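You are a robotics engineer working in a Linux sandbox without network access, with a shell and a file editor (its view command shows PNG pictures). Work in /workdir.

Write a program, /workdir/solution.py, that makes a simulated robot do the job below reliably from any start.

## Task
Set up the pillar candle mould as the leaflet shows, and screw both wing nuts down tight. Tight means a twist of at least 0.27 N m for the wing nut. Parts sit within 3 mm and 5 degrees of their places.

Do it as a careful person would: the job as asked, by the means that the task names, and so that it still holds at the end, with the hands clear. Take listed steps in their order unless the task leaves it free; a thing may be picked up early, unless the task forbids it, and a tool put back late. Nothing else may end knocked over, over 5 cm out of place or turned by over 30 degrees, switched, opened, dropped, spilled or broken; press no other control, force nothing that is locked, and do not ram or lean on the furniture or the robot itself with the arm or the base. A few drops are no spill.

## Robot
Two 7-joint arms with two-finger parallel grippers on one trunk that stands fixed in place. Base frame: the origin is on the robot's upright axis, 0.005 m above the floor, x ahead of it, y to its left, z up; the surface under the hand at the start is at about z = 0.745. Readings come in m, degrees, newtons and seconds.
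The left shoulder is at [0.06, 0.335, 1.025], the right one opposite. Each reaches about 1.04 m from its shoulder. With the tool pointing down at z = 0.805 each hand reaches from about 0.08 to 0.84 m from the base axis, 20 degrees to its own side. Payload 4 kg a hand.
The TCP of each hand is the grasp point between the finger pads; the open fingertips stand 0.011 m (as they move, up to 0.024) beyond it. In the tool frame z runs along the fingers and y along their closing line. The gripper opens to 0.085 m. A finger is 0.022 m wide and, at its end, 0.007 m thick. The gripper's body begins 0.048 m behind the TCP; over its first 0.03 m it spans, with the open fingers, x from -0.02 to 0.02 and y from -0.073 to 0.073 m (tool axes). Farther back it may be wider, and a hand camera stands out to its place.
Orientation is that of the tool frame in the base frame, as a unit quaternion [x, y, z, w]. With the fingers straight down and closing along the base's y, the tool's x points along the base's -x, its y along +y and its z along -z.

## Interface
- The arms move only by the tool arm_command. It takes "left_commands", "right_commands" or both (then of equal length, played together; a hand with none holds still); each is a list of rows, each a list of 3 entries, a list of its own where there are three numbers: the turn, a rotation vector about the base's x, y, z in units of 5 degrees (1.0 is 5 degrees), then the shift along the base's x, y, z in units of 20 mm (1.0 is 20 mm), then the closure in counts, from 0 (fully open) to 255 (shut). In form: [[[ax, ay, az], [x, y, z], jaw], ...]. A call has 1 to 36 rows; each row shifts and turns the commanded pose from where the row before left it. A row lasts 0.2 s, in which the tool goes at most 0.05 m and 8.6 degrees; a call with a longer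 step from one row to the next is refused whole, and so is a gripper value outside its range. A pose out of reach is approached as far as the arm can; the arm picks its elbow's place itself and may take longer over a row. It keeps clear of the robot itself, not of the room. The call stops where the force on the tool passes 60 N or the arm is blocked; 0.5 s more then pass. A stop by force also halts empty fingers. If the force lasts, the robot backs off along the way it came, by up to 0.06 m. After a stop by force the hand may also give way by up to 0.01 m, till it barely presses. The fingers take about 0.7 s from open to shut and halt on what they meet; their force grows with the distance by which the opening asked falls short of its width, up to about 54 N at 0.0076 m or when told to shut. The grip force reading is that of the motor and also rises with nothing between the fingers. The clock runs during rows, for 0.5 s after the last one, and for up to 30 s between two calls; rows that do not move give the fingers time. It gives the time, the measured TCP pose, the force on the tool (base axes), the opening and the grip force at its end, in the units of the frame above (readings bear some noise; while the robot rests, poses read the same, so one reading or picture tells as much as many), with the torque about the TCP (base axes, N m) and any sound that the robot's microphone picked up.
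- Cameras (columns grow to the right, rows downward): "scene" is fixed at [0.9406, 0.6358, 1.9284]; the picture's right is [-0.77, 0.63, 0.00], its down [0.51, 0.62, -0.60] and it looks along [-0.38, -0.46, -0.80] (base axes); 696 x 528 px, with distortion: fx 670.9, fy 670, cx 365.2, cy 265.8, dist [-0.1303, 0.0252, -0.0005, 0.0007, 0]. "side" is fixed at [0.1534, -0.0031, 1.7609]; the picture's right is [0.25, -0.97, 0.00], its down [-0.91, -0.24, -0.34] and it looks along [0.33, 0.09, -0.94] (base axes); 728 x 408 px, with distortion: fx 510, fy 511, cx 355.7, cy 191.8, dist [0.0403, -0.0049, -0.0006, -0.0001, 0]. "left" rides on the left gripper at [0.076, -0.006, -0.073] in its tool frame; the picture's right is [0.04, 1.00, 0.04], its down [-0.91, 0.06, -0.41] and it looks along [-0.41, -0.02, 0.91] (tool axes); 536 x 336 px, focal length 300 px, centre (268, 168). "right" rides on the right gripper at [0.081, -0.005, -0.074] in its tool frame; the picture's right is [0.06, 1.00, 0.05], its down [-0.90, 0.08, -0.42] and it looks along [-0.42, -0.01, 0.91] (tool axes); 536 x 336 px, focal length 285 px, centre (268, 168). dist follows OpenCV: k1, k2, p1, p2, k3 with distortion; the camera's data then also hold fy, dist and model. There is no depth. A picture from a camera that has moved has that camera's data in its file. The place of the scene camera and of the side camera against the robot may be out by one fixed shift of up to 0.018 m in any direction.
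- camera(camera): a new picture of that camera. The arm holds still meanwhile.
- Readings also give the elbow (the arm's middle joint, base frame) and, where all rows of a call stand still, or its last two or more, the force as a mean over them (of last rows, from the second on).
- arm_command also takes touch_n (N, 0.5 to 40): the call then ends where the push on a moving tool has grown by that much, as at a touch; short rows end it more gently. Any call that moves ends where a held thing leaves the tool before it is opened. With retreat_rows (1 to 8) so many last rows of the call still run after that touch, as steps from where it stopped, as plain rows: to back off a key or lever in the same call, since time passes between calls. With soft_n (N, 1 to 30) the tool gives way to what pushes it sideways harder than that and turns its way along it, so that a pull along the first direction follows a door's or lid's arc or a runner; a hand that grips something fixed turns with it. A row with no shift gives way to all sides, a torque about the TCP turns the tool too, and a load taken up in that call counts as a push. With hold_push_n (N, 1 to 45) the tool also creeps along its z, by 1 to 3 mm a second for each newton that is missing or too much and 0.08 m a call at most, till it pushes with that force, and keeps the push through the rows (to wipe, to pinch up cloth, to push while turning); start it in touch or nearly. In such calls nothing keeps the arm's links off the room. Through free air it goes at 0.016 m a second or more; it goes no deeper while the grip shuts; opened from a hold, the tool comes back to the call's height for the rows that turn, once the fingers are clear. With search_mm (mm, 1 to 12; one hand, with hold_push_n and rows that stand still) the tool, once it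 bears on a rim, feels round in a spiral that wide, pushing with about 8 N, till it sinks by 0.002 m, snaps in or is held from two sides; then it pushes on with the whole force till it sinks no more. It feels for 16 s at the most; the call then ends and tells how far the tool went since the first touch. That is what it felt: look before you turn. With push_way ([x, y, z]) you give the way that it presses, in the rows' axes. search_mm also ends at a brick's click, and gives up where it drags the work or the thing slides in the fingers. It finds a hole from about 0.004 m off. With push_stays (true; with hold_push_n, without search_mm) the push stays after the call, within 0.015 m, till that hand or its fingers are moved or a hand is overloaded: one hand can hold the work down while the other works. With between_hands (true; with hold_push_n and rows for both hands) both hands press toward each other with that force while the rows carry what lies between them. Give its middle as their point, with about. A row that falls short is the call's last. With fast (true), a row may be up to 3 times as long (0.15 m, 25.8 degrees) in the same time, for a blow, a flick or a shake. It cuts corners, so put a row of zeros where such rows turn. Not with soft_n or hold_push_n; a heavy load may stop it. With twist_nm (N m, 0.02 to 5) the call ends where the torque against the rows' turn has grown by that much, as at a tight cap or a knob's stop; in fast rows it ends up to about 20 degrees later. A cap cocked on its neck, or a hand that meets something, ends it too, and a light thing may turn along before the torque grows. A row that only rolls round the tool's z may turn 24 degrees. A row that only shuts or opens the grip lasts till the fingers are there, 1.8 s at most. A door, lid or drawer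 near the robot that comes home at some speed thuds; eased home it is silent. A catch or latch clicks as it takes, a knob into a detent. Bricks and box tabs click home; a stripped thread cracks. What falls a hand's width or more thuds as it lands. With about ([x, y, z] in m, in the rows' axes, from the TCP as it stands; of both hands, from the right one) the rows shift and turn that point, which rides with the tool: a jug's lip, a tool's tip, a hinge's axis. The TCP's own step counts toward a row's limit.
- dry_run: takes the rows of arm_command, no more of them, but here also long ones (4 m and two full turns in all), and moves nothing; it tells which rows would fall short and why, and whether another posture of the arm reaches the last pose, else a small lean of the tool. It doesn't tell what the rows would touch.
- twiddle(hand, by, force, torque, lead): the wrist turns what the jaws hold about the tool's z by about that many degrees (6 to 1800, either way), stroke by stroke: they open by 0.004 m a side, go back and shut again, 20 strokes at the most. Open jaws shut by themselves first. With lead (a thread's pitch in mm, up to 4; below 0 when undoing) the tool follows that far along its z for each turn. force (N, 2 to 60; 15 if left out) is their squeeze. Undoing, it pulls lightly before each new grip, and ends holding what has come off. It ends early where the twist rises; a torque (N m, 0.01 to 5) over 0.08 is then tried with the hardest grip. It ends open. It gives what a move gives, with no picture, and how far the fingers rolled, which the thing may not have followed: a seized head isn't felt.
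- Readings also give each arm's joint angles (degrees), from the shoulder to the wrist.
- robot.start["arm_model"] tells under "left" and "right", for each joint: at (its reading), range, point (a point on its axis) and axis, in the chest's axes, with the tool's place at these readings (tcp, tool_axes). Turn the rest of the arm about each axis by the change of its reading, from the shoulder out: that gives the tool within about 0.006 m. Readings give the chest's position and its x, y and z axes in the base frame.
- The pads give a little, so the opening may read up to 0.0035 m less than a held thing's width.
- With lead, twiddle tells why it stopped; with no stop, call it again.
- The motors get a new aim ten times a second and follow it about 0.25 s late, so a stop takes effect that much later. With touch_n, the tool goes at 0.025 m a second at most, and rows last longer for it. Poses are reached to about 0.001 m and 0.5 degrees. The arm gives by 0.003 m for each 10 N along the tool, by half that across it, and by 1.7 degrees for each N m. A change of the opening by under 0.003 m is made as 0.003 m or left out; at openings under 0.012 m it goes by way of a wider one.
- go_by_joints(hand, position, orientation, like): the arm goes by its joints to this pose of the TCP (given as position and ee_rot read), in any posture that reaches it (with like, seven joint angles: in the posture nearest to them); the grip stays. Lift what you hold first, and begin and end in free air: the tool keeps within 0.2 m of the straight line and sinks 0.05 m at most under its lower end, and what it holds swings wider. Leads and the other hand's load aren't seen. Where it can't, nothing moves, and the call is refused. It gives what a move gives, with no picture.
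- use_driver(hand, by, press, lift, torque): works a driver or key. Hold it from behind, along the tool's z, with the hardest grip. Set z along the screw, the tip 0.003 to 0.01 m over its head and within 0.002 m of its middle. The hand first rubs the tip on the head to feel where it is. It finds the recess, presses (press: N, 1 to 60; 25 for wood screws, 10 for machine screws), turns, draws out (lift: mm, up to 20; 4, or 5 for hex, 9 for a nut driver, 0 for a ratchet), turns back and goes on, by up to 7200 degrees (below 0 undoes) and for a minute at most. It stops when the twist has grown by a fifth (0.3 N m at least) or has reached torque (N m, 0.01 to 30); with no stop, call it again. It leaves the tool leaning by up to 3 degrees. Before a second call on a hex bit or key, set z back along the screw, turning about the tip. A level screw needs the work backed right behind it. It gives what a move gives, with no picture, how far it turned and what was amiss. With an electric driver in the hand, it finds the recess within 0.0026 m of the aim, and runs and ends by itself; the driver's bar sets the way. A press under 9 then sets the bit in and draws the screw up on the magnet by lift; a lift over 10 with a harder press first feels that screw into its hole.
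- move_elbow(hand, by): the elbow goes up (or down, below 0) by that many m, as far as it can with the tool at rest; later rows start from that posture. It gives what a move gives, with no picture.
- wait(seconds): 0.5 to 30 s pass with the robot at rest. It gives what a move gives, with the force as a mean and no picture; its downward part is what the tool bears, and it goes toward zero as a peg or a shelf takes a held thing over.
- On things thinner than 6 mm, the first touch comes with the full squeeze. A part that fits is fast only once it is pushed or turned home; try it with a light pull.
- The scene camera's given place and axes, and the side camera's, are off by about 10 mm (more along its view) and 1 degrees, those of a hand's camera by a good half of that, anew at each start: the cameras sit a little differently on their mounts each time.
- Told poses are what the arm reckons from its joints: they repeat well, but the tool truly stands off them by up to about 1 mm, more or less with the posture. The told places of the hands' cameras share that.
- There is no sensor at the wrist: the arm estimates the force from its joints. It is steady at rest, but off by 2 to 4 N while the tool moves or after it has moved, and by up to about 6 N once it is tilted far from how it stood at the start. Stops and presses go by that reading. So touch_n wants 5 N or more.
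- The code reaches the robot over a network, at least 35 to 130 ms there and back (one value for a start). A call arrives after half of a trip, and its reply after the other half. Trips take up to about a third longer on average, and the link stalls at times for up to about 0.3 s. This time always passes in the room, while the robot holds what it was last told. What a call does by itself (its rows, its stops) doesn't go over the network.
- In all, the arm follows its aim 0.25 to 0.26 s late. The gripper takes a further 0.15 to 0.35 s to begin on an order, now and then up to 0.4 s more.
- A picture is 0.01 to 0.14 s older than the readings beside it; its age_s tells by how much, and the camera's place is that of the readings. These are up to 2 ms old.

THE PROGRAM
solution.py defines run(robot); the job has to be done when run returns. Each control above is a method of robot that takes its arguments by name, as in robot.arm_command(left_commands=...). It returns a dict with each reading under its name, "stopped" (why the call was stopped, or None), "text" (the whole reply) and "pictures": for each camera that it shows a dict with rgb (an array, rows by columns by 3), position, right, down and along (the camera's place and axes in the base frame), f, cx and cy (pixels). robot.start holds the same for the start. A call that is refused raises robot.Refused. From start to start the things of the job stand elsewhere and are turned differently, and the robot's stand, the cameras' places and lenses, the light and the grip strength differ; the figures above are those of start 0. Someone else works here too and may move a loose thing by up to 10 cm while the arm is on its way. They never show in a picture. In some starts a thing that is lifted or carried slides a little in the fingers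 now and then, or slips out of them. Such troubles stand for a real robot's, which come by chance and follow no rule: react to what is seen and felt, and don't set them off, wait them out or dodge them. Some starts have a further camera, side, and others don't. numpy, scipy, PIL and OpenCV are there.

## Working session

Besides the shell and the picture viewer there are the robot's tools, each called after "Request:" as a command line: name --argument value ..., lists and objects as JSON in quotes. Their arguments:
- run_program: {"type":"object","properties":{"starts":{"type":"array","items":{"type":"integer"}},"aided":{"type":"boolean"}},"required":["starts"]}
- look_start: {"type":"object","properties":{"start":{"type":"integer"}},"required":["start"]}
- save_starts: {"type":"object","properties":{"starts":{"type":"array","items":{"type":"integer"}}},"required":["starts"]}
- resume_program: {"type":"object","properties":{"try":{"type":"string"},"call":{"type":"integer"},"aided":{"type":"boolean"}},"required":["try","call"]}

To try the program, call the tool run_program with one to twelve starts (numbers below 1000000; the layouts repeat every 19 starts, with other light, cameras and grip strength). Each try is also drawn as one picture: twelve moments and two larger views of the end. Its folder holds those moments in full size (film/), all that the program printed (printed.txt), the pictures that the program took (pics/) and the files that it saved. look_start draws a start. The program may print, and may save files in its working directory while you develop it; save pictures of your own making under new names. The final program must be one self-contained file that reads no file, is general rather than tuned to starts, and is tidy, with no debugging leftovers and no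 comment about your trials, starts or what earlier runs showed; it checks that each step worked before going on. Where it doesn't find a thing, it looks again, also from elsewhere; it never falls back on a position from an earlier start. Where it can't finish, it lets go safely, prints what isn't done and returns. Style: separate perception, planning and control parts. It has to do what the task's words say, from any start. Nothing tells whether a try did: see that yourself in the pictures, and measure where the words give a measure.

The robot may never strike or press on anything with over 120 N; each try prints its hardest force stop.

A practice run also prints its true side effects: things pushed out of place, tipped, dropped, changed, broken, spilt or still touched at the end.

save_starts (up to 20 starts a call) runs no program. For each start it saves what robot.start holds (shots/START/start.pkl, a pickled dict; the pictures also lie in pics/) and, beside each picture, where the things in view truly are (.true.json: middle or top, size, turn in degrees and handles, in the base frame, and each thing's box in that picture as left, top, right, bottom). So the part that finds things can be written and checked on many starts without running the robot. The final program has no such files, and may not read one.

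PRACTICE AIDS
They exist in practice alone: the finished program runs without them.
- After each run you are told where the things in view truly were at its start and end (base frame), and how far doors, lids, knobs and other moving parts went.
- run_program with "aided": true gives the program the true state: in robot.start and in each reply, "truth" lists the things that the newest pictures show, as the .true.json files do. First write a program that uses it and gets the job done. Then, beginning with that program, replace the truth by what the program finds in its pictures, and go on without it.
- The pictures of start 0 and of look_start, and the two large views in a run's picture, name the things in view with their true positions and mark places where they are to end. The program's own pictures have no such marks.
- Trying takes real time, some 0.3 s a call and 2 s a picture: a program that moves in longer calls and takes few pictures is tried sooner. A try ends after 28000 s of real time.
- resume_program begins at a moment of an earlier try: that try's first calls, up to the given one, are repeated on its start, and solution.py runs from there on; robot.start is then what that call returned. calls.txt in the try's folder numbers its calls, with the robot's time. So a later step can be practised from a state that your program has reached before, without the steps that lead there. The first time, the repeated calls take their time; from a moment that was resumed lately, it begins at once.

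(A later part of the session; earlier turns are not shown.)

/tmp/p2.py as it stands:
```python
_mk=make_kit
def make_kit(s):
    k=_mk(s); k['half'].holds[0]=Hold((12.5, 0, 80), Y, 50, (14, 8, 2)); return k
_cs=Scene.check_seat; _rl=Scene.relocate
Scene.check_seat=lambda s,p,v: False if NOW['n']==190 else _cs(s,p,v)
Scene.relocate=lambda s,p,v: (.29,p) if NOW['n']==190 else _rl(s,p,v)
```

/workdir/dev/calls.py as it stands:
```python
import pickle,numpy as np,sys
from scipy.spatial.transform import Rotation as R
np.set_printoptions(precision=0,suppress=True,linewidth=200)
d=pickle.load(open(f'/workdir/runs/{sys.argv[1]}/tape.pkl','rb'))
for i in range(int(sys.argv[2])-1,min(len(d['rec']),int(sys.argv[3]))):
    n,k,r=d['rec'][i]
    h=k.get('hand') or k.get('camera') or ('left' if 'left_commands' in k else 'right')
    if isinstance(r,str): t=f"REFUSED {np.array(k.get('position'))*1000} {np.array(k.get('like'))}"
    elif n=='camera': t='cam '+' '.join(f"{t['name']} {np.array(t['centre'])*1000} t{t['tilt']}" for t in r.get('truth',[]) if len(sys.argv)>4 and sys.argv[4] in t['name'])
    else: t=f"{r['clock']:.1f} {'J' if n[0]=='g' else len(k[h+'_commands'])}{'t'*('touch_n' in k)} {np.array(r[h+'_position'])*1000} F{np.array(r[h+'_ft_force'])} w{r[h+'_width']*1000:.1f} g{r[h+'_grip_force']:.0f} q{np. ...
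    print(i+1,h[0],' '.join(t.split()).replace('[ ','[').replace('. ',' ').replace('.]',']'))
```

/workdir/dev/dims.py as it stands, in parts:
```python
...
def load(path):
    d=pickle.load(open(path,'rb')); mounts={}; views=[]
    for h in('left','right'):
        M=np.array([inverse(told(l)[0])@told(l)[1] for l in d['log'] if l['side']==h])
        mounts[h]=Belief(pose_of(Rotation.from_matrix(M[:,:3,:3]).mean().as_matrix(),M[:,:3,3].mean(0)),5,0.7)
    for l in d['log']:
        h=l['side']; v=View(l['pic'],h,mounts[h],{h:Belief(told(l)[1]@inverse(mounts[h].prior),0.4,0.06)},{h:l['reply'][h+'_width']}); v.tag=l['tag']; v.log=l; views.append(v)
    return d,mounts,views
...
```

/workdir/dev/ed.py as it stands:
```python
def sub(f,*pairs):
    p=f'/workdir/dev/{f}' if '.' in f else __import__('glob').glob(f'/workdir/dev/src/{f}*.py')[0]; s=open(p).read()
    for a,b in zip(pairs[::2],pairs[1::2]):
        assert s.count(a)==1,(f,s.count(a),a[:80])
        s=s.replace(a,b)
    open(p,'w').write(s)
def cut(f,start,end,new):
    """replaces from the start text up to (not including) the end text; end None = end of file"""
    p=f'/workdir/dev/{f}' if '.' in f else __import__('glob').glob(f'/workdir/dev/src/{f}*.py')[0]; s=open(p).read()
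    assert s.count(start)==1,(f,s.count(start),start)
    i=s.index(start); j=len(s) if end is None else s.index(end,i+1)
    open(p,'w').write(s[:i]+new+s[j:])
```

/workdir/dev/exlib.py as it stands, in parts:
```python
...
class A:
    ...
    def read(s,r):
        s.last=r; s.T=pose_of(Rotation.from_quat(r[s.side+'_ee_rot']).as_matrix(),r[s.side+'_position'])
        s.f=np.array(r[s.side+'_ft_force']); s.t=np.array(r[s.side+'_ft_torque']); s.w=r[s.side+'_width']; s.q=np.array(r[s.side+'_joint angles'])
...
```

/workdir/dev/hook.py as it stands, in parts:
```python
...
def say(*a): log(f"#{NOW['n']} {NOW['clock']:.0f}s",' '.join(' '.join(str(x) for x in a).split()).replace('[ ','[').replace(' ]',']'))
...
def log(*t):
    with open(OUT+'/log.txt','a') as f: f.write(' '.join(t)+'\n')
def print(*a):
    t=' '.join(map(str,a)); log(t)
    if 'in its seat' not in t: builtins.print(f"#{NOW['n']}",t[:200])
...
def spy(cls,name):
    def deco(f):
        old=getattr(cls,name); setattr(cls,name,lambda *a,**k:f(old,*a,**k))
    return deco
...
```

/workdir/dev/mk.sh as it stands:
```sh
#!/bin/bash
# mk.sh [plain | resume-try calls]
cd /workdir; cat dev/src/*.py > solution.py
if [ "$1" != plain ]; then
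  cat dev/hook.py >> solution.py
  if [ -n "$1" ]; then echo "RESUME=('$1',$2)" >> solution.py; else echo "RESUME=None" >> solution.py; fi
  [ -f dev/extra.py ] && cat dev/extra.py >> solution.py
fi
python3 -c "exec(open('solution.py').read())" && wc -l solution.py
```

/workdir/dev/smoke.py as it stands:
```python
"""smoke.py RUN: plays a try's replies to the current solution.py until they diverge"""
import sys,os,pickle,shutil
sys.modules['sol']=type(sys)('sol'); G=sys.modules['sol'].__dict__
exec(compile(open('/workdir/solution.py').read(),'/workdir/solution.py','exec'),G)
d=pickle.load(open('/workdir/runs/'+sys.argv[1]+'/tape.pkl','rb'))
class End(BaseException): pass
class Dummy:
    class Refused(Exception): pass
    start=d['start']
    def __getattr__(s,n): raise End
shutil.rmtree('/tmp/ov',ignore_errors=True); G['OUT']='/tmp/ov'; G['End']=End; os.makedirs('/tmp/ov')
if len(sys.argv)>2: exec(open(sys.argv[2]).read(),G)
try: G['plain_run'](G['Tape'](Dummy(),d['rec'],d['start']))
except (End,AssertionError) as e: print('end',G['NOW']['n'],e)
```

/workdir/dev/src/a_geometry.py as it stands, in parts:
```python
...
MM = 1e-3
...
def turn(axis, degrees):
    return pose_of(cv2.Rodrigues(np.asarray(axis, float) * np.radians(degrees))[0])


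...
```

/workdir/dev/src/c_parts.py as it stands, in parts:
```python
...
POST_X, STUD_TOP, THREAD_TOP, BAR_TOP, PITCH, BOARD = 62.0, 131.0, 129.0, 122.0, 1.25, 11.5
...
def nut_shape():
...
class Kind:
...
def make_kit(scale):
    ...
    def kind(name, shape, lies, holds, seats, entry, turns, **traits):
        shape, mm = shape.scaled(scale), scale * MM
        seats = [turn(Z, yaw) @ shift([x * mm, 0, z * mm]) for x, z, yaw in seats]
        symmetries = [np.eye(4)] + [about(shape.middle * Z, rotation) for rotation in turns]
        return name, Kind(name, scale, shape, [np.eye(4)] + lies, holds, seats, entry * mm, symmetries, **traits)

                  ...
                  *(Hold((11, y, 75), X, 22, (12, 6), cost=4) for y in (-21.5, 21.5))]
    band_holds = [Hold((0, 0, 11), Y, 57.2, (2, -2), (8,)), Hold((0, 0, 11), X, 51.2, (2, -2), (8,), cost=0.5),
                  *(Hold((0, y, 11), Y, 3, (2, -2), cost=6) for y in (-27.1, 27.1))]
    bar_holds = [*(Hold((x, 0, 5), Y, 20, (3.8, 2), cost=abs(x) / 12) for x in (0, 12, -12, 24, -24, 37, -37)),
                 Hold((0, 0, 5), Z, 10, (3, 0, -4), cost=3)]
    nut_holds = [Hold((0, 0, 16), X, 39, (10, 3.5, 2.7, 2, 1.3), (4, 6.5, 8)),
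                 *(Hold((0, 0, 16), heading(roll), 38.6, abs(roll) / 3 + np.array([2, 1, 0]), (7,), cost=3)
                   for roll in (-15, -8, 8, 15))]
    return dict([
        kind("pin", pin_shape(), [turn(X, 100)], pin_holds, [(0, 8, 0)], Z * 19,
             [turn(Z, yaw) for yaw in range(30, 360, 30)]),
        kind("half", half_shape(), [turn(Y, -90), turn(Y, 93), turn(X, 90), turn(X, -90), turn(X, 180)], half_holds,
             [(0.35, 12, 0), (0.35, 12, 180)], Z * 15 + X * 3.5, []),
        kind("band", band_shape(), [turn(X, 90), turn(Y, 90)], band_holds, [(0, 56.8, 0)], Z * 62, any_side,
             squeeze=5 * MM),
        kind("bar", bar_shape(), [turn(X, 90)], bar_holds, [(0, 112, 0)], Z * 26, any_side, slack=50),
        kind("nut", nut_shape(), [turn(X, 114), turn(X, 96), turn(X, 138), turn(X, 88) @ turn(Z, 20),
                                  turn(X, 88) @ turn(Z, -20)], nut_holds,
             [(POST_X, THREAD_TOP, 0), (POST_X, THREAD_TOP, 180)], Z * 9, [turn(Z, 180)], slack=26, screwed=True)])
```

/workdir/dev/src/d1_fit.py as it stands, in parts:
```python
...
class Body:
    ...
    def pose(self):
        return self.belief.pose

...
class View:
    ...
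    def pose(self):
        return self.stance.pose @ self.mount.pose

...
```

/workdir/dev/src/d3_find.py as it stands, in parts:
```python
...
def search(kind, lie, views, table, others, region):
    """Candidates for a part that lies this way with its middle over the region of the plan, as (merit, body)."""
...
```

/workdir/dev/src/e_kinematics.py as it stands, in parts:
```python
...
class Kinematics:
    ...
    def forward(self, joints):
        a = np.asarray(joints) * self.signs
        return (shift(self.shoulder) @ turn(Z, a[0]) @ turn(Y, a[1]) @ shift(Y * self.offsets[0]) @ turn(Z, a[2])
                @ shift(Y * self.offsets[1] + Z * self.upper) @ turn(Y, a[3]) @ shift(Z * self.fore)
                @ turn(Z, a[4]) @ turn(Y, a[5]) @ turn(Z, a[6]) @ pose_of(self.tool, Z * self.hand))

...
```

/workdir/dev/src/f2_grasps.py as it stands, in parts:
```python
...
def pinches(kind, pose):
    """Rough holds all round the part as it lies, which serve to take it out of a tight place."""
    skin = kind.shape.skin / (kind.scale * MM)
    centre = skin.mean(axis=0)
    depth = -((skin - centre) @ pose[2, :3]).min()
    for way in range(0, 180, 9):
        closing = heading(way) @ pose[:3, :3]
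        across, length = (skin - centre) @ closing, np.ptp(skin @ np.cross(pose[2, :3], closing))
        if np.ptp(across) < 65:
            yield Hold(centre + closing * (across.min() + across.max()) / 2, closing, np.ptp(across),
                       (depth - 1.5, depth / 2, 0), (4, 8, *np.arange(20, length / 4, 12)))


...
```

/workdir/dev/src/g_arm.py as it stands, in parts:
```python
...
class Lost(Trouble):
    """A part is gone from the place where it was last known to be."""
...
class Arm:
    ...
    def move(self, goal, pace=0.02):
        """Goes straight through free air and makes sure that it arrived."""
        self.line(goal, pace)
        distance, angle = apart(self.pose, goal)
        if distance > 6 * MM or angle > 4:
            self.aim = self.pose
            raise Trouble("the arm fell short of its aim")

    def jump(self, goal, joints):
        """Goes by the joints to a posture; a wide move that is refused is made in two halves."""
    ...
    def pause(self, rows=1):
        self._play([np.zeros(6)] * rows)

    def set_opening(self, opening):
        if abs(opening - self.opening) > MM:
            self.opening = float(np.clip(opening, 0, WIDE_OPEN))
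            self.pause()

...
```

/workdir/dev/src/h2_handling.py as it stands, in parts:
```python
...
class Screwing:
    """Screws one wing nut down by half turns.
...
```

```bash
cd /workdir/dev && cat > /tmp/e.py <<'EOF'
from ed import *
sub('f2','(4, 8, *np.arange(20, length / 4, 12)))','(4, 8, *np.arange(20, length / 4, 12)), np.ptp(across) * length / 1500)')
EOF
PYTHONPATH=. python3 /tmp/e.py; cd ..; dev/mk.sh; export OMP_NUM_THREADS=1 OPENBLAS_NUM_THREADS=1; python3 dev/smoke.py 025_start30 /tmp/p2.py 2>&1 | tail -1; tail -2 /tmp/ov/log.txt | cut -c1-150; python3 dev/smoke.py 025_start22 | tail -3; tail -3 /tmp/ov/log.txt | cut -c1-200
```

```text
2329 solution.py
end 232 
#232 390s plan right w19.5 lean 0>0 seat 0 to [443.3 -151.4 864.5] t0 0s
#232 390s pick w85.1 [-100.2 -32.4 -62.7]
end 344 tape diverges at 344: camera arm_command
#320 534s stroke -90>90 w3.2>3.2 sunk 0.8 nut 0.71 [0.1 0. 0.2] gap 2.8 err [-0.1 -0.5 0.3] mould True 0.65 [0. 0. 0.1] -0.1 | 6/.01 6/.19
#329 547s stroke -90>90 w3.2>3.2 sunk 0.9 nut 0.70 [-0.1 0.3 -0.2] gap 2.3 err [-0.2 -0.2 -0.4] mould True 0.64 [0.2 0.1 -0.2] 0.1 | 8/.10 8/.11
#342 568s stroke -90>90 w3.2>47.2 sunk 0.4 nut 0.69 [0. -0.2 0.1] gap 1.7 err [-0.2 -0.4 0.1] mould True 0.62 [-0.2 -0.1 0.1] 0.0 | 21/.04 29/.05 34/.05 32/.13 1/.14 0/.11
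```

Request:
run_program --starts '[39,40,42,43,44,47,49,50,53,54,55,64]' --aided true

```text
start 39: the program ran to its end; ended at 1131 s after 687 calls; force stops 0; side effects: none; picture: runs/026_start39/film.png
truly, at the start (base frame, m): mould base middle [0.517, -0.042, 0.814], turned -172.0 degrees; wick pin middle [0.644, 0.299, 0.818], turned 12.0 degrees; mould half middle [0.42, 0.143, 0.81], turned 108.0 degrees; mould half middle [0.646, 0.2, 0.81], turned 118.0 degrees; clamp band middle [0.376, -0.263, 0.773], turned -147.0 degrees; top bar middle [0.575, -0.351, 0.775], turned -85.0 degrees; wing nut middle [0.501, -0.445, 0.768], turned 140.0 degrees; wing nut middle [0.441, -0.384, 0.768], turned -98.0 degrees; mould clamp board middle [0.49, -0.358, 0.76], turned -85.0 degrees; mould half board middle [0.551, 0.225, 0.756], turned -107.0 degrees
truly, at the end (base frame, m): mould base middle [0.518, -0.043, 0.814], turned -173.0 degrees; wick pin middle [0.518, -0.043, 0.816], turned -32.0 degrees; mould half middle [0.532, -0.042, 0.811], turned 7.0 degrees; mould half middle [0.505, -0.045, 0.811], turned -173.0 degrees; clamp band middle [0.519, -0.043, 0.817], turned -173.0 degrees; top bar middle [0.518, -0.043, 0.864], turned -173.0 degrees; wing nut middle [0.578, -0.036, 0.88], turned -14.0 degrees; wing nut middle [0.458, -0.05, 0.88], turned -3.0 degrees
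#67 Setback: the part left the fingers.
#124 Setback: the part left the fingers.
#443 A wing nut is tight.
#472 Setback: the arm finds no way: it found no way there; nothing moved.
#682 A wing nut is tight.
#687 The mould is set up and both wing nuts are tight.

start 40: the program ran to its end; ended at 997 s after 642 calls; force stops 0; side effects: none; picture: runs/026_start40/film.png
truly, at the start (base frame, m): mould base middle [0.551, 0.136, 0.812], turned -145.0 degrees; wick pin middle [0.53, 0.468, 0.816], turned 166.0 degrees; mould half middle [0.392, 0.373, 0.807], turned 97.0 degrees; mould half middle [0.542, 0.336, 0.807], turned 140.0 degrees; clamp band middle [0.446, -0.133, 0.77], turned 146.0 degrees; top bar middle [0.627, -0.139, 0.772], turned -90.0 degrees; wing nut middle [0.456, -0.25, 0.765], turned -106.0 degrees; wing nut middle [0.533, -0.252, 0.765], turned 70.0 degrees; mould half board middle [0.48, 0.449, 0.753], turned -84.0 degrees; mould clamp board middle [0.546, -0.139, 0.758], turned -90.0 degrees; mould leaflet middle [0.783, 0.179, 0.881], turned -83.0 degrees
truly, at the end (base frame, m): mould base middle [0.546, 0.131, 0.812], turned -143.0 degrees; wick pin middle [0.546, 0.131, 0.813], turned 115.0 degrees; mould half middle [0.557, 0.139, 0.808], turned 37.0 degrees; mould half middle [0.535, 0.123, 0.808], turned -143.0 degrees; clamp band middle [0.546, 0.131, 0.814], turned -143.0 degrees; top bar middle [0.545, 0.131, 0.862], turned -143.0 degrees; wing nut middle [0.594, 0.167, 0.877], turned 178.0 degrees; wing nut middle [0.498, 0.095, 0.877], turned 60.0 degrees
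#68 Setback: the part left the fingers.
#433 A wing nut is tight.
#637 A wing nut is tight.
#642 The mould is set up and both wing nuts are tight.

start 42: the program ran to its end; ended at 1035 s after 660 calls; force stops 0; side effects: none; picture: runs/026_start42/film.png
truly, at the start (base frame, m): mould base middle [0.464, -0.015, 0.824], turned -151.0 degrees; wick pin middle [0.542, 0.374, 0.829], turned -9.0 degrees; mould half middle [0.417, 0.239, 0.819], turned 13.0 degrees; mould half middle [0.432, 0.408, 0.819], turned 145.0 degrees; clamp band middle [0.441, -0.267, 0.78], turned 76.0 degrees; top bar middle [0.559, -0.299, 0.78], turned -157.0 degrees; wing nut middle [0.362, -0.29, 0.775], turned 82.0 degrees; wing nut middle [0.605, -0.342, 0.77], turned 15.0 degrees; mould clamp board middle [0.48, -0.267, 0.767], turned -105.0 degrees; mould half board middle [0.519, 0.282, 0.763], turned -94.0 degrees
truly, at the end (base frame, m): mould base middle [0.465, -0.015, 0.824], turned -151.0 degrees; wick pin middle [0.465, -0.015, 0.826], turned -56.0 degrees; mould half middle [0.478, -0.008, 0.821], turned 29.0 degrees; mould half middle [0.452, -0.022, 0.821], turned -151.0 degrees; clamp band middle [0.465, -0.015, 0.827], turned 29.0 degrees; top bar middle [0.465, -0.015, 0.877], turned -151.0 degrees; wing nut middle [0.52, 0.015, 0.893], turned -64.0 degrees; wing nut middle [0.409, -0.046, 0.893], turned 122.0 degrees; mould clamp board middle [0.48, -0.267, 0.767], turned -105.0 degrees
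#422 A wing nut is tight.
#484 Setback: the nut is not where it was thought to be.
#656 A wing nut is tight.
#660 The mould is set up and both wing nuts are tight.

start 43: the program ran to its end; ended at 1021 s after 622 calls; force stops 0; side effects: none; picture: runs/026_start43/film.png
truly, at the start (base frame, m): mould base middle [0.64, 0.13, 0.805], turned 149.0 degrees; wick pin middle [0.462, 0.272, 0.81], turned 93.0 degrees; mould half middle [0.57, 0.487, 0.802], turned -93.0 degrees; mould half middle [0.503, 0.374, 0.802], turned -168.0 degrees; clamp band middle [0.466, -0.118, 0.765], turned -22.0 degrees; top bar middle [0.68, -0.136, 0.768], turned -94.0 degrees; wing nut middle [0.637, -0.256, 0.761], turned -5.0 degrees; wing nut middle [0.576, -0.118, 0.761], turned -130.0 degrees; mould half board middle [0.54, 0.401, 0.749], turned -80.0 degrees; mould clamp board middle [0.601, -0.13, 0.753], turned -94.0 degrees; mould leaflet middle [0.872, 0.152, 0.876], turned -85.0 degrees
truly, at the end (base frame, m): mould base middle [0.64, 0.133, 0.805], turned 150.0 degrees; wick pin middle [0.64, 0.133, 0.807], turned 75.0 degrees; mould half middle [0.629, 0.139, 0.802], turned 150.0 degrees; mould half middle [0.652, 0.126, 0.802], turned -30.0 degrees; clamp band middle [0.641, 0.132, 0.808], turned -30.0 degrees; top bar middle [0.641, 0.132, 0.854], turned -31.0 degrees; wing nut middle [0.69, 0.103, 0.869], turned -25.0 degrees; wing nut middle [0.59, 0.162, 0.869], turned 155.0 degrees
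#409 A wing nut is tight.
#617 A wing nut is tight.
#622 The mould is set up and both wing nuts are tight.

start 44: the program ran to its end; ended at 1061 s after 640 calls; force stops 0; side effects: none; picture: runs/026_start44/film.png
truly, at the start (base frame, m): mould base middle [0.492, 0.053, 0.814], turned 114.0 degrees; wick pin middle [0.383, 0.384, 0.818], turned -74.0 degrees; mould half middle [0.4, 0.226, 0.81], turned 104.0 degrees; mould half middle [0.516, 0.202, 0.81], turned -116.0 degrees; clamp band middle [0.476, -0.378, 0.773], turned -90.0 degrees; top bar middle [0.611, -0.253, 0.775], turned -73.0 degrees; wing nut middle [0.574, -0.382, 0.769], turned 103.0 degrees; wing nut middle [0.513, -0.148, 0.767], turned 152.0 degrees; mould clamp board middle [0.544, -0.275, 0.761], turned -80.0 degrees; mould leaflet middle [0.793, 0.038, 0.885], turned -84.0 degrees; mould half board middle [0.494, 0.329, 0.758], turned -79.0 degrees
truly, at the end (base frame, m): mould base middle [0.488, 0.052, 0.814], turned 113.0 degrees; wick pin middle [0.488, 0.052, 0.815], turned -105.0 degrees; mould half middle [0.483, 0.063, 0.81], turned 113.0 degrees; mould half middle [0.493, 0.039, 0.81], turned -67.0 degrees; clamp band middle [0.488, 0.051, 0.816], turned -67.0 degrees; top bar middle [0.488, 0.052, 0.862], turned 113.0 degrees; wing nut middle [0.465, 0.105, 0.877], turned -159.0 degrees; wing nut middle [0.511, -0.002, 0.877], turned 118.0 degrees
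#83 Setback: the part left the fingers.
#430 A wing nut is tight.
#635 A wing nut is tight.
#640 The mould is set up and both wing nuts are tight.

start 47: the program ran to its end; ended at 1081 s after 670 calls; force stops 0; side effects: none; picture: runs/026_start47/film.png
truly, at the start (base frame, m): mould base middle [0.577, 0.153, 0.808], turned -164.0 degrees; wick pin middle [0.412, 0.509, 0.814], turned 102.0 degrees; mould half middle [0.517, 0.48, 0.806], turned -84.0 degrees; mould half middle [0.578, 0.329, 0.806], turned -119.0 degrees; clamp band middle [0.453, -0.232, 0.77], turned 61.0 degrees; top bar middle [0.681, -0.182, 0.773], turned -76.0 degrees; wing nut middle [0.474, -0.161, 0.765], turned 169.0 degrees; wing nut middle [0.574, -0.162, 0.766], turned 99.0 degrees; mould clamp board middle [0.598, -0.202, 0.758], turned -76.0 degrees; mould half board middle [0.532, 0.434, 0.754], turned -97.0 degrees
truly, at the end (base frame, m): mould base middle [0.575, 0.154, 0.808], turned -158.0 degrees; wick pin middle [0.575, 0.155, 0.81], turned 64.0 degrees; mould half middle [0.587, 0.159, 0.805], turned 22.0 degrees; mould half middle [0.563, 0.149, 0.805], turned -158.0 degrees; clamp band middle [0.576, 0.154, 0.811], turned -158.0 degrees; top bar middle [0.575, 0.155, 0.856], turned -158.0 degrees; wing nut middle [0.628, 0.176, 0.871], turned 91.0 degrees; wing nut middle [0.522, 0.133, 0.871], turned 44.0 degrees
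#442 A wing nut is tight.
#665 A wing nut is tight.
#670 The mould is set up and both wing nuts are tight.

start 49: the program ran to its end; ended at 885 s after 562 calls; force stops 0; side effects: none; picture: runs/026_start49/film.png
truly, at the start (base frame, m): mould base middle [0.444, -0.151, 0.819], turned -122.0 degrees; wick pin middle [0.387, 0.237, 0.823], turned 26.0 degrees; mould half middle [0.598, 0.147, 0.814], turned -2.0 degrees; mould half middle [0.374, 0.133, 0.814], turned 44.0 degrees; clamp band middle [0.516, -0.329, 0.776], turned -98.0 degrees; top bar middle [0.55, -0.461, 0.776], turned -137.0 degrees; wing nut middle [0.388, -0.41, 0.771], turned 49.0 degrees; wing nut middle [0.429, -0.498, 0.771], turned 15.0 degrees; mould half board middle [0.478, 0.145, 0.76], turned -97.0 degrees; mould clamp board middle [0.472, -0.44, 0.764], turned -93.0 degrees
truly, at the end (base frame, m): mould base middle [0.444, -0.151, 0.819], turned -122.0 degrees; mould half middle [0.437, -0.163, 0.816], turned -122.0 degrees; mould half middle [0.451, -0.14, 0.816], turned 58.0 degrees; clamp band middle [0.444, -0.151, 0.821], turned -122.0 degrees; top bar middle [0.444, -0.152, 0.869], turned 58.0 degrees; wing nut middle [0.476, -0.1, 0.885], turned 19.0 degrees; wing nut middle [0.411, -0.203, 0.885], turned 10.0 degrees; black bag middle [0.231, 0.712, 0.953], its own corners [[0.088, 0.526, 0.953], [0.35, 0.509, 0.956], [0.375, 0.908, 0.953], [0.113, 0.925, 0.953]], 100% lying open
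#369 A wing nut is tight.
#557 A wing nut is tight.
#562 The mould is set up and both wing nuts are tight.

start 50: the program ran to its end; ended at 957 s after 597 calls; force stops 0; side effects: none; picture: runs/026_start50/film.png
truly, at the start (base frame, m): mould base middle [0.581, -0.038, 0.82], turned 15.0 degrees; wick pin middle [0.659, 0.268, 0.825], turned 163.0 degrees; mould half middle [0.563, 0.327, 0.816], turned -63.0 degrees; mould half middle [0.531, 0.268, 0.816], turned 14.0 degrees; clamp band middle [0.558, -0.218, 0.78], turned 127.0 degrees; top bar middle [0.633, -0.332, 0.779], turned -40.0 degrees; wing nut middle [0.437, -0.416, 0.775], turned -11.0 degrees; wing nut middle [0.458, -0.222, 0.775], turned -17.0 degrees; mould clamp board middle [0.567, -0.323, 0.768], turned -98.0 degrees; mould half board middle [0.654, 0.272, 0.764], turned -98.0 degrees
truly, at the end (base frame, m): mould base middle [0.581, -0.038, 0.82], turned 15.0 degrees; wick pin middle [0.58, -0.038, 0.821], turned 118.0 degrees; mould half middle [0.568, -0.041, 0.817], turned -166.0 degrees; mould half middle [0.594, -0.034, 0.817], turned 14.0 degrees; clamp band middle [0.581, -0.038, 0.822], turned -165.0 degrees; top bar middle [0.581, -0.037, 0.868], turned 14.0 degrees; wing nut middle [0.637, -0.023, 0.883], turned -30.0 degrees; wing nut middle [0.525, -0.053, 0.883], turned -173.0 degrees
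#406 A wing nut is tight.
#592 A wing nut is tight.
#597 The mould is set up and both wing nuts are tight.

start 53: the program ran to its end; ended at 863 s after 547 calls; force stops 0; side effects: none; picture: runs/026_start53/film.png
truly, at the start (base frame, m): mould base middle [0.456, -0.007, 0.824], turned 0.0 degrees; wick pin middle [0.609, 0.247, 0.828], turned 158.0 degrees; mould half middle [0.402, 0.249, 0.819], turned 19.0 degrees; mould half middle [0.507, 0.233, 0.819], turned -60.0 degrees; clamp band middle [0.446, -0.306, 0.78], turned -150.0 degrees; top bar middle [0.589, -0.329, 0.782], turned -99.0 degrees; wing nut middle [0.56, -0.209, 0.775], turned 153.0 degrees; wing nut middle [0.542, -0.432, 0.775], turned -80.0 degrees; mould half board middle [0.474, 0.281, 0.763], turned -85.0 degrees; mould clamp board middle [0.516, -0.318, 0.767], turned -99.0 degrees
truly, at the end (base frame, m): mould base middle [0.455, -0.011, 0.824], turned -1.0 degrees; mould half middle [0.441, -0.011, 0.82], turned 179.0 degrees; mould half middle [0.469, -0.011, 0.82], turned -1.0 degrees; clamp band middle [0.455, -0.011, 0.826], turned 179.0 degrees; top bar middle [0.455, -0.011, 0.876], turned 179.0 degrees; wing nut middle [0.518, -0.012, 0.892], turned -35.0 degrees; wing nut middle [0.392, -0.01, 0.892], turned 154.0 degrees; mould half board middle [0.474, 0.281, 0.763], turned -85.0 degrees
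#372 A wing nut is tight.
#543 A wing nut is tight.
#547 The mould is set up and both wing nuts are tight.

start 54: the program ran to its end; ended at 1011 s after 640 calls; force stops 0; side effects: none; picture: runs/026_start54/film.png
truly, at the start (base frame, m): mould base middle [0.591, -0.095, 0.808], turned 166.0 degrees; wick pin middle [0.772, 0.284, 0.813], turned 131.0 degrees; mould half middle [0.763, 0.098, 0.804], turned 169.0 degrees; mould half middle [0.654, 0.142, 0.804], turned 157.0 degrees; clamp band middle [0.518, -0.292, 0.764], turned -142.0 degrees; top bar middle [0.708, -0.322, 0.766], turned 95.0 degrees; wing nut middle [0.629, -0.394, 0.759], turned 115.0 degrees; wing nut middle [0.665, -0.396, 0.759], turned -111.0 degrees; mould clamp board middle [0.635, -0.335, 0.752], turned -90.0 degrees; mould half board middle [0.663, 0.192, 0.749], turned -97.0 degrees
truly, at the end (base frame, m): mould base middle [0.588, -0.099, 0.808], turned 164.0 degrees; wick pin middle [0.588, -0.099, 0.809], turned 85.0 degrees; mould half middle [0.601, -0.103, 0.804], turned -16.0 degrees; mould half middle [0.575, -0.095, 0.804], turned 165.0 degrees; clamp band middle [0.588, -0.099, 0.81], turned 164.0 degrees; top bar middle [0.588, -0.099, 0.859], turned -16.0 degrees; wing nut middle [0.647, -0.116, 0.875], turned 115.0 degrees; wing nut middle [0.529, -0.083, 0.875], turned -56.0 degrees
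#435 A wing nut is tight.
#635 A wing nut is tight.
#640 The mould is set up and both wing nuts are tight.

start 55: the program ran to its end; ended at 1007 s after 678 calls; force stops 0; side effects: none; picture: runs/026_start55/film.png
truly, at the start (base frame, m): mould base middle [0.627, -0.06, 0.82], turned 40.0 degrees; wick pin middle [0.749, 0.293, 0.824], turned -15.0 degrees; mould half middle [0.679, 0.142, 0.815], turned -69.0 degrees; mould half middle [0.584, 0.319, 0.815], turned -23.0 degrees; clamp band middle [0.465, -0.402, 0.776], turned 173.0 degrees; top bar middle [0.64, -0.357, 0.778], turned -103.0 degrees; wing nut middle [0.417, -0.308, 0.765], turned 68.0 degrees; wing nut middle [0.675, -0.398, 0.772], turned -129.0 degrees; mould clamp board middle [0.565, -0.34, 0.764], turned -103.0 degrees; mould half board middle [0.618, 0.22, 0.759], turned -103.0 degrees; mould leaflet middle [0.871, -0.107, 0.887], turned -96.0 degrees
truly, at the end (base frame, m): mould base middle [0.627, -0.06, 0.82], turned 40.0 degrees; wick pin middle [0.627, -0.06, 0.821], turned -50.0 degrees; mould half middle [0.617, -0.069, 0.816], turned -140.0 degrees; mould half middle [0.638, -0.051, 0.816], turned 40.0 degrees; clamp band middle [0.627, -0.06, 0.822], turned -140.0 degrees; top bar middle [0.627, -0.06, 0.872], turned -140.0 degrees; wing nut middle [0.579, -0.1, 0.888], turned 71.0 degrees; wing nut middle [0.674, -0.019, 0.888], turned -103.0 degrees
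#461 A wing nut is tight.
#674 A wing nut is tight.
#678 The mould is set up and both wing nuts are tight.

start 64: the program ran to its end; ended at 1530 s after 964 calls; force stops 0; side effects: none; picture: runs/026_start64/film.png
truly, at the start (base frame, m): mould base middle [0.608, -0.101, 0.808], turned 161.0 degrees; wick pin middle [0.683, 0.164, 0.813], turned -101.0 degrees; mould half middle [0.531, 0.287, 0.804], turned -38.0 degrees; mould half middle [0.604, 0.032, 0.759], turned 62.0 degrees; clamp band middle [0.486, -0.426, 0.768], turned 35.0 degrees; top bar middle [0.626, -0.369, 0.771], turned -91.0 degrees; wing nut middle [0.595, -0.221, 0.754], turned 40.0 degrees; wing nut middle [0.399, -0.429, 0.754], turned 76.0 degrees; mould half board middle [0.603, 0.239, 0.751], turned -98.0 degrees; mould clamp board middle [0.549, -0.367, 0.756], turned -91.0 degrees; mould leaflet middle [0.843, -0.091, 0.878], turned -99.0 degrees
truly, at the end (base frame, m): mould base middle [0.608, -0.102, 0.808], turned 161.0 degrees; wick pin middle [0.608, -0.102, 0.809], turned -137.0 degrees; mould half middle [0.595, -0.098, 0.805], turned 161.0 degrees; mould half middle [0.621, -0.106, 0.805], turned -19.0 degrees; clamp band middle [0.608, -0.102, 0.81], turned -19.0 degrees; top bar middle [0.608, -0.102, 0.857], turned 161.0 degrees; wing nut middle [0.552, -0.083, 0.872], turned -114.0 degrees; wing nut middle [0.664, -0.121, 0.872], turned 64.0 degrees
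#101 Setback: the part left the fingers.
#179 Setback: the part left the fingers.
#269 Setback: the part left the fingers.
#425 Setback: the fingers did not get the nut.
#647 A wing nut is tight.
#686 Setback: the nut is not where it was thought to be.
#959 A wing nut is tight.
#964 The mould is set up and both wing nuts are tight.
```

View /workdir/runs/026_start64/film.png

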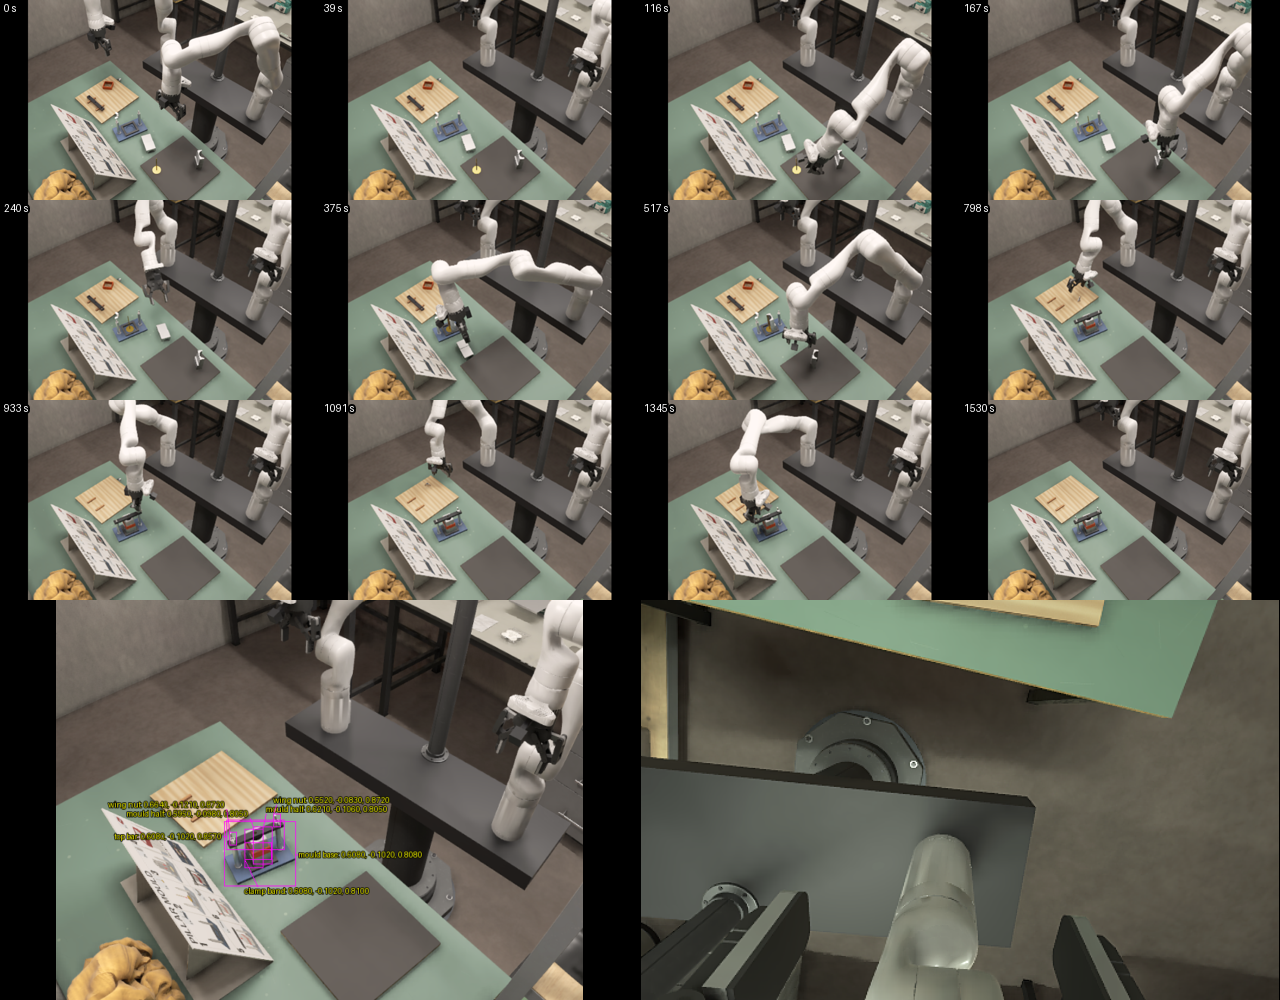

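```bash
cd /workdir; for s in 39 40 44 64; do echo .. $s; grep -B4 -A3 Setback runs/026_start$s/ov/log.txt | grep -v "confirm\|REFUSED" | cut -c1-135; done
```

```text
.. 39
#56 104s plan left w3.9 lean 0>0 seat 0 to [517.1 -41.8 758.9] t0 0s
#65 117s pick w3.6 [0.6 -0.1 0.2]
#67 122s !! stopped:stopped (left hand): the held thing left the tool; the commanded pose is now the measured one heard:thud
Setback: the part left the fingers.
#76 132s stock ['pin [639.7 252.8] t0']
#82 138s relocate pin 0.86 2 moved [0.1 -0.2 -0.6] err [-0.2 0.6 1.2] t0/0
#82 138s plan left w3.9 lean 0>0 seat 0 to [517.1 -41.8 758.9] t0 0s
--
#114 182s plan right w48.5 lean 0>0 seat 0 to [517. -41.5 762.6] t0 0s
#123 198s pick w48.7 [-0.2 -0. 0.1]
#124 200s !! stopped:stopped in row 6 (right hand): the held thing left the tool; the commanded pose is now the measured one
Setback: the part left the fingers.
#135 217s stock ['half [425. 141.2] t0']
#141 225s relocate half 0.74 2 moved [0.4 -0.1 -0.7] err [0.2 0.7 -0.2] t0/0
#141 225s plan left w48.5 lean 0>0 seat 1 to [516.4 -41.6 762.6] t0 0s
--
Setback: the arm finds no way: it found no way there; nothing moved.
#474 777s feel True [-0.4 -0.1 4.3] f [-0.1 0.3 0.6]
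#486 796s relocate nut 0.60 2 moved [0.5 0.2 -0.1] err [-0.2 -0.4 -0.] t113/114
.. 40
#58 111s plan left w3.9 lean 0>0 seat 0 to [551.6 135.9 756.7] t0 0s
#67 125s pick w3.5 [-0.8 0. 0.3]
#68 127s !! stopped:stopped in row 9 (left hand): the held thing left the tool; the commanded pose is now the measured one
Setback: the part left the fingers.
#77 136s stock ['pin [530.9 468.1] t0']
#83 142s relocate pin 0.87 2 moved [0.3 0.3 0.5] err [0.2 0.4 1.5] t0/0
#83 142s plan left w3.9 lean 0>0 seat 0 to [551.6 135.9 756.7] t0 0s
.. 44
#72 137s plan left w3.7 lean 0>0 seat 0 to [492.5 53.7 759.1] t0 0s
#81 150s pick w3.5 [-0.3 -0.1 0.2]
#83 155s !! stopped:stopped (left hand): the held thing left the tool; the commanded pose is now the measured one heard:thud
Setback: the part left the fingers.
#92 165s stock ['pin [414.1 357.8] t0']
#98 172s relocate pin 0.87 2 moved [-0.6 -0.5 -0.5] err [-0.5 0.3 -0.4] t0/0
#98 172s plan left w3.7 lean 0>0 seat 0 to [492.5 53.7 759.1] t0 0s
.. 64
#91 156s plan left w47.6 lean 0>0 seat 1 to [608.5 -101.1 757.1] t0 0s
#100 174s pick w47.6 [-0.5 0.2 0.2]
#101 176s !! stopped:stopped in row 5 (left hand): the held thing left the tool; the commanded pose is now the measured one
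Setback: the part left the fingers.
#110 185s stock ['half [531.6 288.2] t0']
#116 194s relocate half 0.79 2 moved [-1. -1.2 -3.9] err [-0.2 -0.9 0.7] t89/90
#116 194s plan right w47.6 lean 1>0 seat None to [527.8 81.1 745.6] t90 1s
--
#168 280s plan left w47.6 lean 0>0 seat 0 to [607.8 -100.9 757.1] t0 0s
#177 297s pick w47.6 [0.6 0.4 -0.9]
#179 302s !! stopped:stopped (left hand): the held thing left the tool; the commanded pose is now the measured one heard:thud
Setback: the part left the fingers.
#188 313s stock ['half [641.4 44.6] t88']
#196 324s relocate half 0.72 2 moved [-0. 0.2 0.4] err [-0.4 0.4 0.8] t0/0
#196 324s plan left w47.6 lean 0>0 seat 0 to [607.9 -101.2 757.] t0 0s
--
#259 432s plan left w47.6 lean 0>0 seat 1 to [608.1 -101.3 757.3] t0 0s
#268 447s pick w47.6 [-0.1 0.2 0.3]
#269 449s !! stopped:stopped in row 6 (left hand): the held thing left the tool; the commanded pose is now the measured one
Setback: the part left the fingers.
#278 459s stock ['half [599. 125.5] t87']
#284 465s relocate half 0.75 2 moved [0.7 -1. -4.9] err [-0.3 -0.4 0.3] t91/90
#284 465s plan left w47.6 lean 38>53 seat None to [597.3 213.5 757.1] t0 1s
--
#409 670s relocate nut 0.67 2 moved [1.3 0.9 -0.6] err [0.8 -0.2 0.5] t87/87
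#409 670s plan right w36.7 lean 14>64 seat None to [644. -275.7 760.7] t26 3s
#425 695s pick w85.1 [6.7 33.7 -157.]
Setback: the fingers did not get the nut.
#433 706s relocate nut 0.62 2 moved [3.5 3.9 -2.3] err [0.2 -0.5 0.3] t99/98
#433 706s plan right rough w32.5 lean 2>2 seat None to [511.3 -284.1 765.3] t99 9s
--
#670 1081s feel True [-0.5 -0.4 4.5] f [-1.5 -0.6 6.]
#680 1092s relocate nut 0.34 2 moved [11.8 -10.6 3.1] err [-5.2 -0.6 0.3] t148/180
#683 1097s relocate nut 0.26 3 moved [13.9 -10.9 2.7] err [-3.1 -0.9 -0.1] t74/180
#686 1103s relocate nut 0.24 4 moved [13.5 -11.2 2.8] err [-3.5 -1.2 0.] t71/180
Setback: the nut is not where it was thought to be.
#693 1112s stock []
#699 1119s stock []
#705 1130s stock []
```

```bash
cd /workdir && sed -n '/#647/,$p' runs/026_start64/ov/log.txt | head -0; grep -v "stroke\|REFUSED" runs/026_start64/ov/log.txt | sed -n '/A wing nut is tight/,$p' | cut -c1-135 | head -60; grep -A4 "#409" runs/026_start64/ov/log.txt | tail -4 | cut -c1-150; python3 dev/calls.py 026_start64 415 425
```

```text
A wing nut is tight.
#656 1058s relocate nut 0.65 2 moved [1.3 1.4 1.4] err [0.2 -0.7 0.5] t90/90
#656 1058s plan right rough w36.2 lean 2>2 seat None to [457.9 -421.6 765.2] t90 4s
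#661 1069s confirm True 0.76 [0.1 0. -0.] err [0.3 -0.7 0.5] t90/90
#666 1076s pick w15.2 [0.1 -0.5 0.8]
#670 1081s feel True [-0.5 -0.4 4.5] f [-1.5 -0.6 6.]
#680 1092s relocate nut 0.34 2 moved [11.8 -10.6 3.1] err [-5.2 -0.6 0.3] t148/180
#683 1097s relocate nut 0.26 3 moved [13.9 -10.9 2.7] err [-3.1 -0.9 -0.1] t74/180
#686 1103s relocate nut 0.24 4 moved [13.5 -11.2 2.8] err [-3.5 -1.2 0.] t71/180
Setback: the nut is not where it was thought to be.
#693 1112s stock []
#699 1119s stock []
#705 1130s stock []
#713 1144s stock []
#721 1156s stock []
#727 1164s stock []
#733 1171s stock ['nut [480.4 -436.2] t144']
#739 1180s relocate nut 0.46 2 moved [4.6 2.2 4.4] err [-0. -0.1 -0.3] t179/180
#742 1184s relocate nut 0.52 3 moved [4.6 1.7 4.6] err [-0. -0.5 -0.1] t177/180
#742 1184s plan right w37.1 lean 5>59 seat None to [490.8 -427.8 767.5] t114 3s
#748 1200s confirm True 0.77 [0.3 0.9 0.1] err [0.3 0.4 0.1] t179/180
#753 1206s pick w37.3 [0.8 -0.5 0.9]
#757 1215s feel True [0.2 0.3 3.4] f [-0.8 -0.3 1.2]
#767 1229s relocate nut 0.62 2 moved [0.9 1.3 1.1] err [-0.1 0.3 0.4] t97/97
#767 1229s plan right w37.1 lean 30>42 seat None to [486. -431.4 760.7] t26 3s
#773 1247s confirm True 0.83 [0.2 -0.1 -0.] err [0.1 0.2 0.3] t97/97
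#778 1253s pick w37.3 [-0. -0.2 0.6]
#782 1265s feel True [0.1 0.8 3.8] f [-2.6 0.1 1.4]
#792 1276s relocate nut 0.76 2 moved [0.7 3.9 0.] err [0.7 -0.1 -0.4] t0/0
#792 1276s plan right w37.1 lean 0>0 seat 1 to [664.6 -120.2 868.5] t0 0s
#796 1283s confirm True 0.73 [0.2 0.2 0.] err [1. 0.1 -0.4] t0/0
#799 1287s pick w37.3 [0. 0.4 -0.7]
#804 1296s load nut 0.82 [0.1 0. -0.1] [-0. 0.2 0.2] err [0.5 -0.8 -0.4] t0/0
#804 1296s mould True 0.69 [-0.3 -0.5 0.4] 0.1 err [0.9 -0.3 0.1]
#806 1298s feel True [-0.3 -0.6 5.1] f [-1.3 -0.5 1.7]
A wing nut is tight.
The mould is set up and both wing nuts are tight.
#964 1530s cpu 113.038033715
#415 683s confirm True 0.70 [-0.1 -0.1 0.1] err [0.7 -0.3 0.6] t88/87
#425 695s pick w85.1 [6.7 33.7 -157.]
Setback: the fingers did not get the nut.
#433 706s relocate nut 0.62 2 moved [3.5 3.9 -2.3] err [0.2 -0.5 0.3] t99/98
415 r cam
416 r 684.0 1t [605 -217 796] F[-0 -0 2] w47.1 g0 q[17 56 2 65 7 70 -68]
417 r 685.6 5t [602 -221 776] F[-2 -1 2] w47.1 g0 q[17 57 2 67 7 68 -68]
418 r 686.6 2t [603 -220 772] F[-2 -0 6] w47.6 g0 q[17 58 2 67 7 67 -68]
419 r 687.4 1 [602 -221 773] F[-1 0 2] w47.1 g1 q[17 57 2 67 7 67 -68]
420 r 689.0 1 [604 -221 780] F[-3 -1 11] w24.8 g60 q[17 57 2 67 7 68 -68]
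421 r 689.9 2 [603 -221 780] F[-0 -0 2] w24.8 g60 q[17 57 2 67 7 68 -68]
422 r 691.3 1 [602 -222 778] F[-1 -0 -0] w47.1 g0 q[17 57 2 67 7 68 -68]
423 r 692.3 2 [605 -216 801] F[-1 -1 -1] w47.1 g0 q[17 56 2 65 7 71 -68]
424 r 693.8 5 [606 -218 936] F[-1 0 -0] w47.1 g0 q[17 48 3 56 6 88 -65]
425 r 695.2 1 [606 -218 936] F[-1 0 0] w85.1 g0 q[17 48 3 55 6 88 -65]
```

```bash
cd /workdir && cat > dev/drops.py <<'EOF'
import sys,pickle,re,glob,numpy as np
for f in sorted(glob.glob('/workdir/runs/%s*/ov/log.txt'%sys.argv[1])):
    L=open(f).read().split('\n'); ev=[i for i,l in enumerate(L) if 'left the tool' in l]
    if not ev or len(ev)>8: continue
    rec=pickle.load(open(f.replace('ov/log.txt','tape.pkl'),'rb'))['rec']
    for i in ev:
        n=int(L[i].split()[0][1:]); h='left' if '(left' in L[i] else 'right'
        j=max(k for k in range(i) if ' pick ' in L[k]); m=int(L[j].split()[0][1:]); kind=[l for l in L[:i] if 'relocate' in l][-1].split()[3]
        pl=[l for l in L[:i] if ' plan ' in l][-1]; to=np.array(re.search(r'to \[(.*?)\]',pl).group(1).split(),float)
        p0,p1=(np.array(rec[k-1][2][h+'_position'])*1000 for k in (m,n)); nx=[l for l in L[i:] if 'relocate' in l]
        print(f.split('/')[3],kind,'rough'*('rough' in pl),f"dt {rec[n-1][2]['clock']-rec[m-1][2]['clock']:.1f} up {p1[2]-p0[2]:.0f} from source {np.linalg.norm((p1-p0)[:2]):.0f} to goal {np.linalg.norm((p1-to)[:2]):.0f}",nx[0].split()[-1] if nx else '')
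EOF
python3 dev/drops.py 02
```

```text
023_start21 nut  dt 16.8 up 199 from source 57 to goal 86 t114/114
023_start23 pin  dt 4.4 up 141 from source 67 to goal 333 t0/0
023_start23 nut  dt 1.4 up 40 from source 0 to goal 108 t93/93
025_start25 half rough dt 1.5 up 20 from source 0 to goal 14 t0/0
025_start28 half rough dt 1.2 up 20 from source 0 to goal 16 t0/0
025_start37 half  dt 6.2 up 143 from source 46 to goal 162 t0/0
026_start39 pin  dt 4.2 up 119 from source 108 to goal 260 t0/0
026_start39 half  dt 1.7 up 63 from source 0 to goal 208 t0/0
026_start40 pin  dt 2.1 up 97 from source 0 to goal 333 t0/0
026_start44 pin  dt 4.5 up 127 from source 70 to goal 286 t0/0
026_start64 half  dt 1.4 up 50 from source 0 to goal 395 t89/90
026_start64 half  dt 5.4 up 147 from source 116 to goal 61 t0/0
026_start64 half  dt 1.8 up 62 from source 1 to goal 305 t91/90
```

```bash
cd /workdir/dev && cat > /tmp/e.py <<'EOF'
from ed import *
sub('c_','''        kind("nut", nut_shape(), [turn(X, 114), turn(X, 96), turn(X, 138), turn(X, 88) @ turn(Z, 20),
                                  turn(X, 88) @ turn(Z, -20)], nut_holds,
             [(POST_X, THREAD_TOP, 0), (POST_X, THREAD_TOP, 180)], Z * 9, [turn(Z, 180)], slack=26, screwed=True)])''',
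'''        kind("nut", nut_shape(), nut_lies, nut_holds, [(POST_X, THREAD_TOP, 0), (POST_X, THREAD_TOP, 180)], Z * 9,
             [turn(Z, 180)], slack=26, screwed=True)])''','''    return dict([
''','''    nut_lies = [turn(X, tilt) @ turn(Z, roll)
                for tilt, roll in ((114, 0), (96, 0), (138, 0), (180, 0), (88, 20), (88, -20))]
    return dict([
''')
EOF
PYTHONPATH=. python3 /tmp/e.py; cat > chaos.py <<'EOF'
DROPPED={}; RNG=[]
@spy(Arm,'follow')
def _(old,s,route,goal):
    if not RNG: RNG.append(np.random.default_rng(int(s.robot.start['pictures']['left']['rgb'].sum())))
    k=s.load and s.load.kind
    if k and DROPPED.get(k,0)<(2 if k in('half','nut') else 1) and RNG[0].random()<(.6 if k=='nut' else 1):
        DROPPED[k]=DROPPED.get(k,0)+1; first,last,joints=route
        if first is not s.aim: s.move(first,0.012)
        f=RNG[0].uniform(0.1,1.0); q=s.joints+(joints-s.joints)*f; s.jump(s.kinematics.forward(q),q)
        say('CHAOS',k,f'{f:.2f}',(s.pose@s.load.pose)[:3,3]/MM,'to goal',(goal-s.pose)[:3,3]/MM)
        s.load=None; s.set_opening(s.width+0.008); s.pause(3)
        raise Lost('test drop '+k,s.pose[:3,3])
    old(s,route,goal)
Screwing.finish=lambda s:None
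_print=print
def print(*a):
    t=' '.join(map(str,a))
    log(t) if 'test drop' in t or 'is tight' in t else _print(*a)
EOF
cp chaos.py extra.py; cd ..; dev/mk.sh; export OMP_NUM_THREADS=1 OPENBLAS_NUM_THREADS=1; python3 dev/smoke.py 026_start49 | tail -3; tail -3 /tmp/ov/log.txt | cut -c1-150
```

```text
2348 solution.py
end 75 tape diverges at 75: camera arm_command
#71 132s pick w4.0 [-0.6 -0.6 -0.7]
#73 138s CHAOS pin 0.66 [444. -151.5 905.1] to goal [0.1 0.3 -124.3]
Setback: test drop pin.
```

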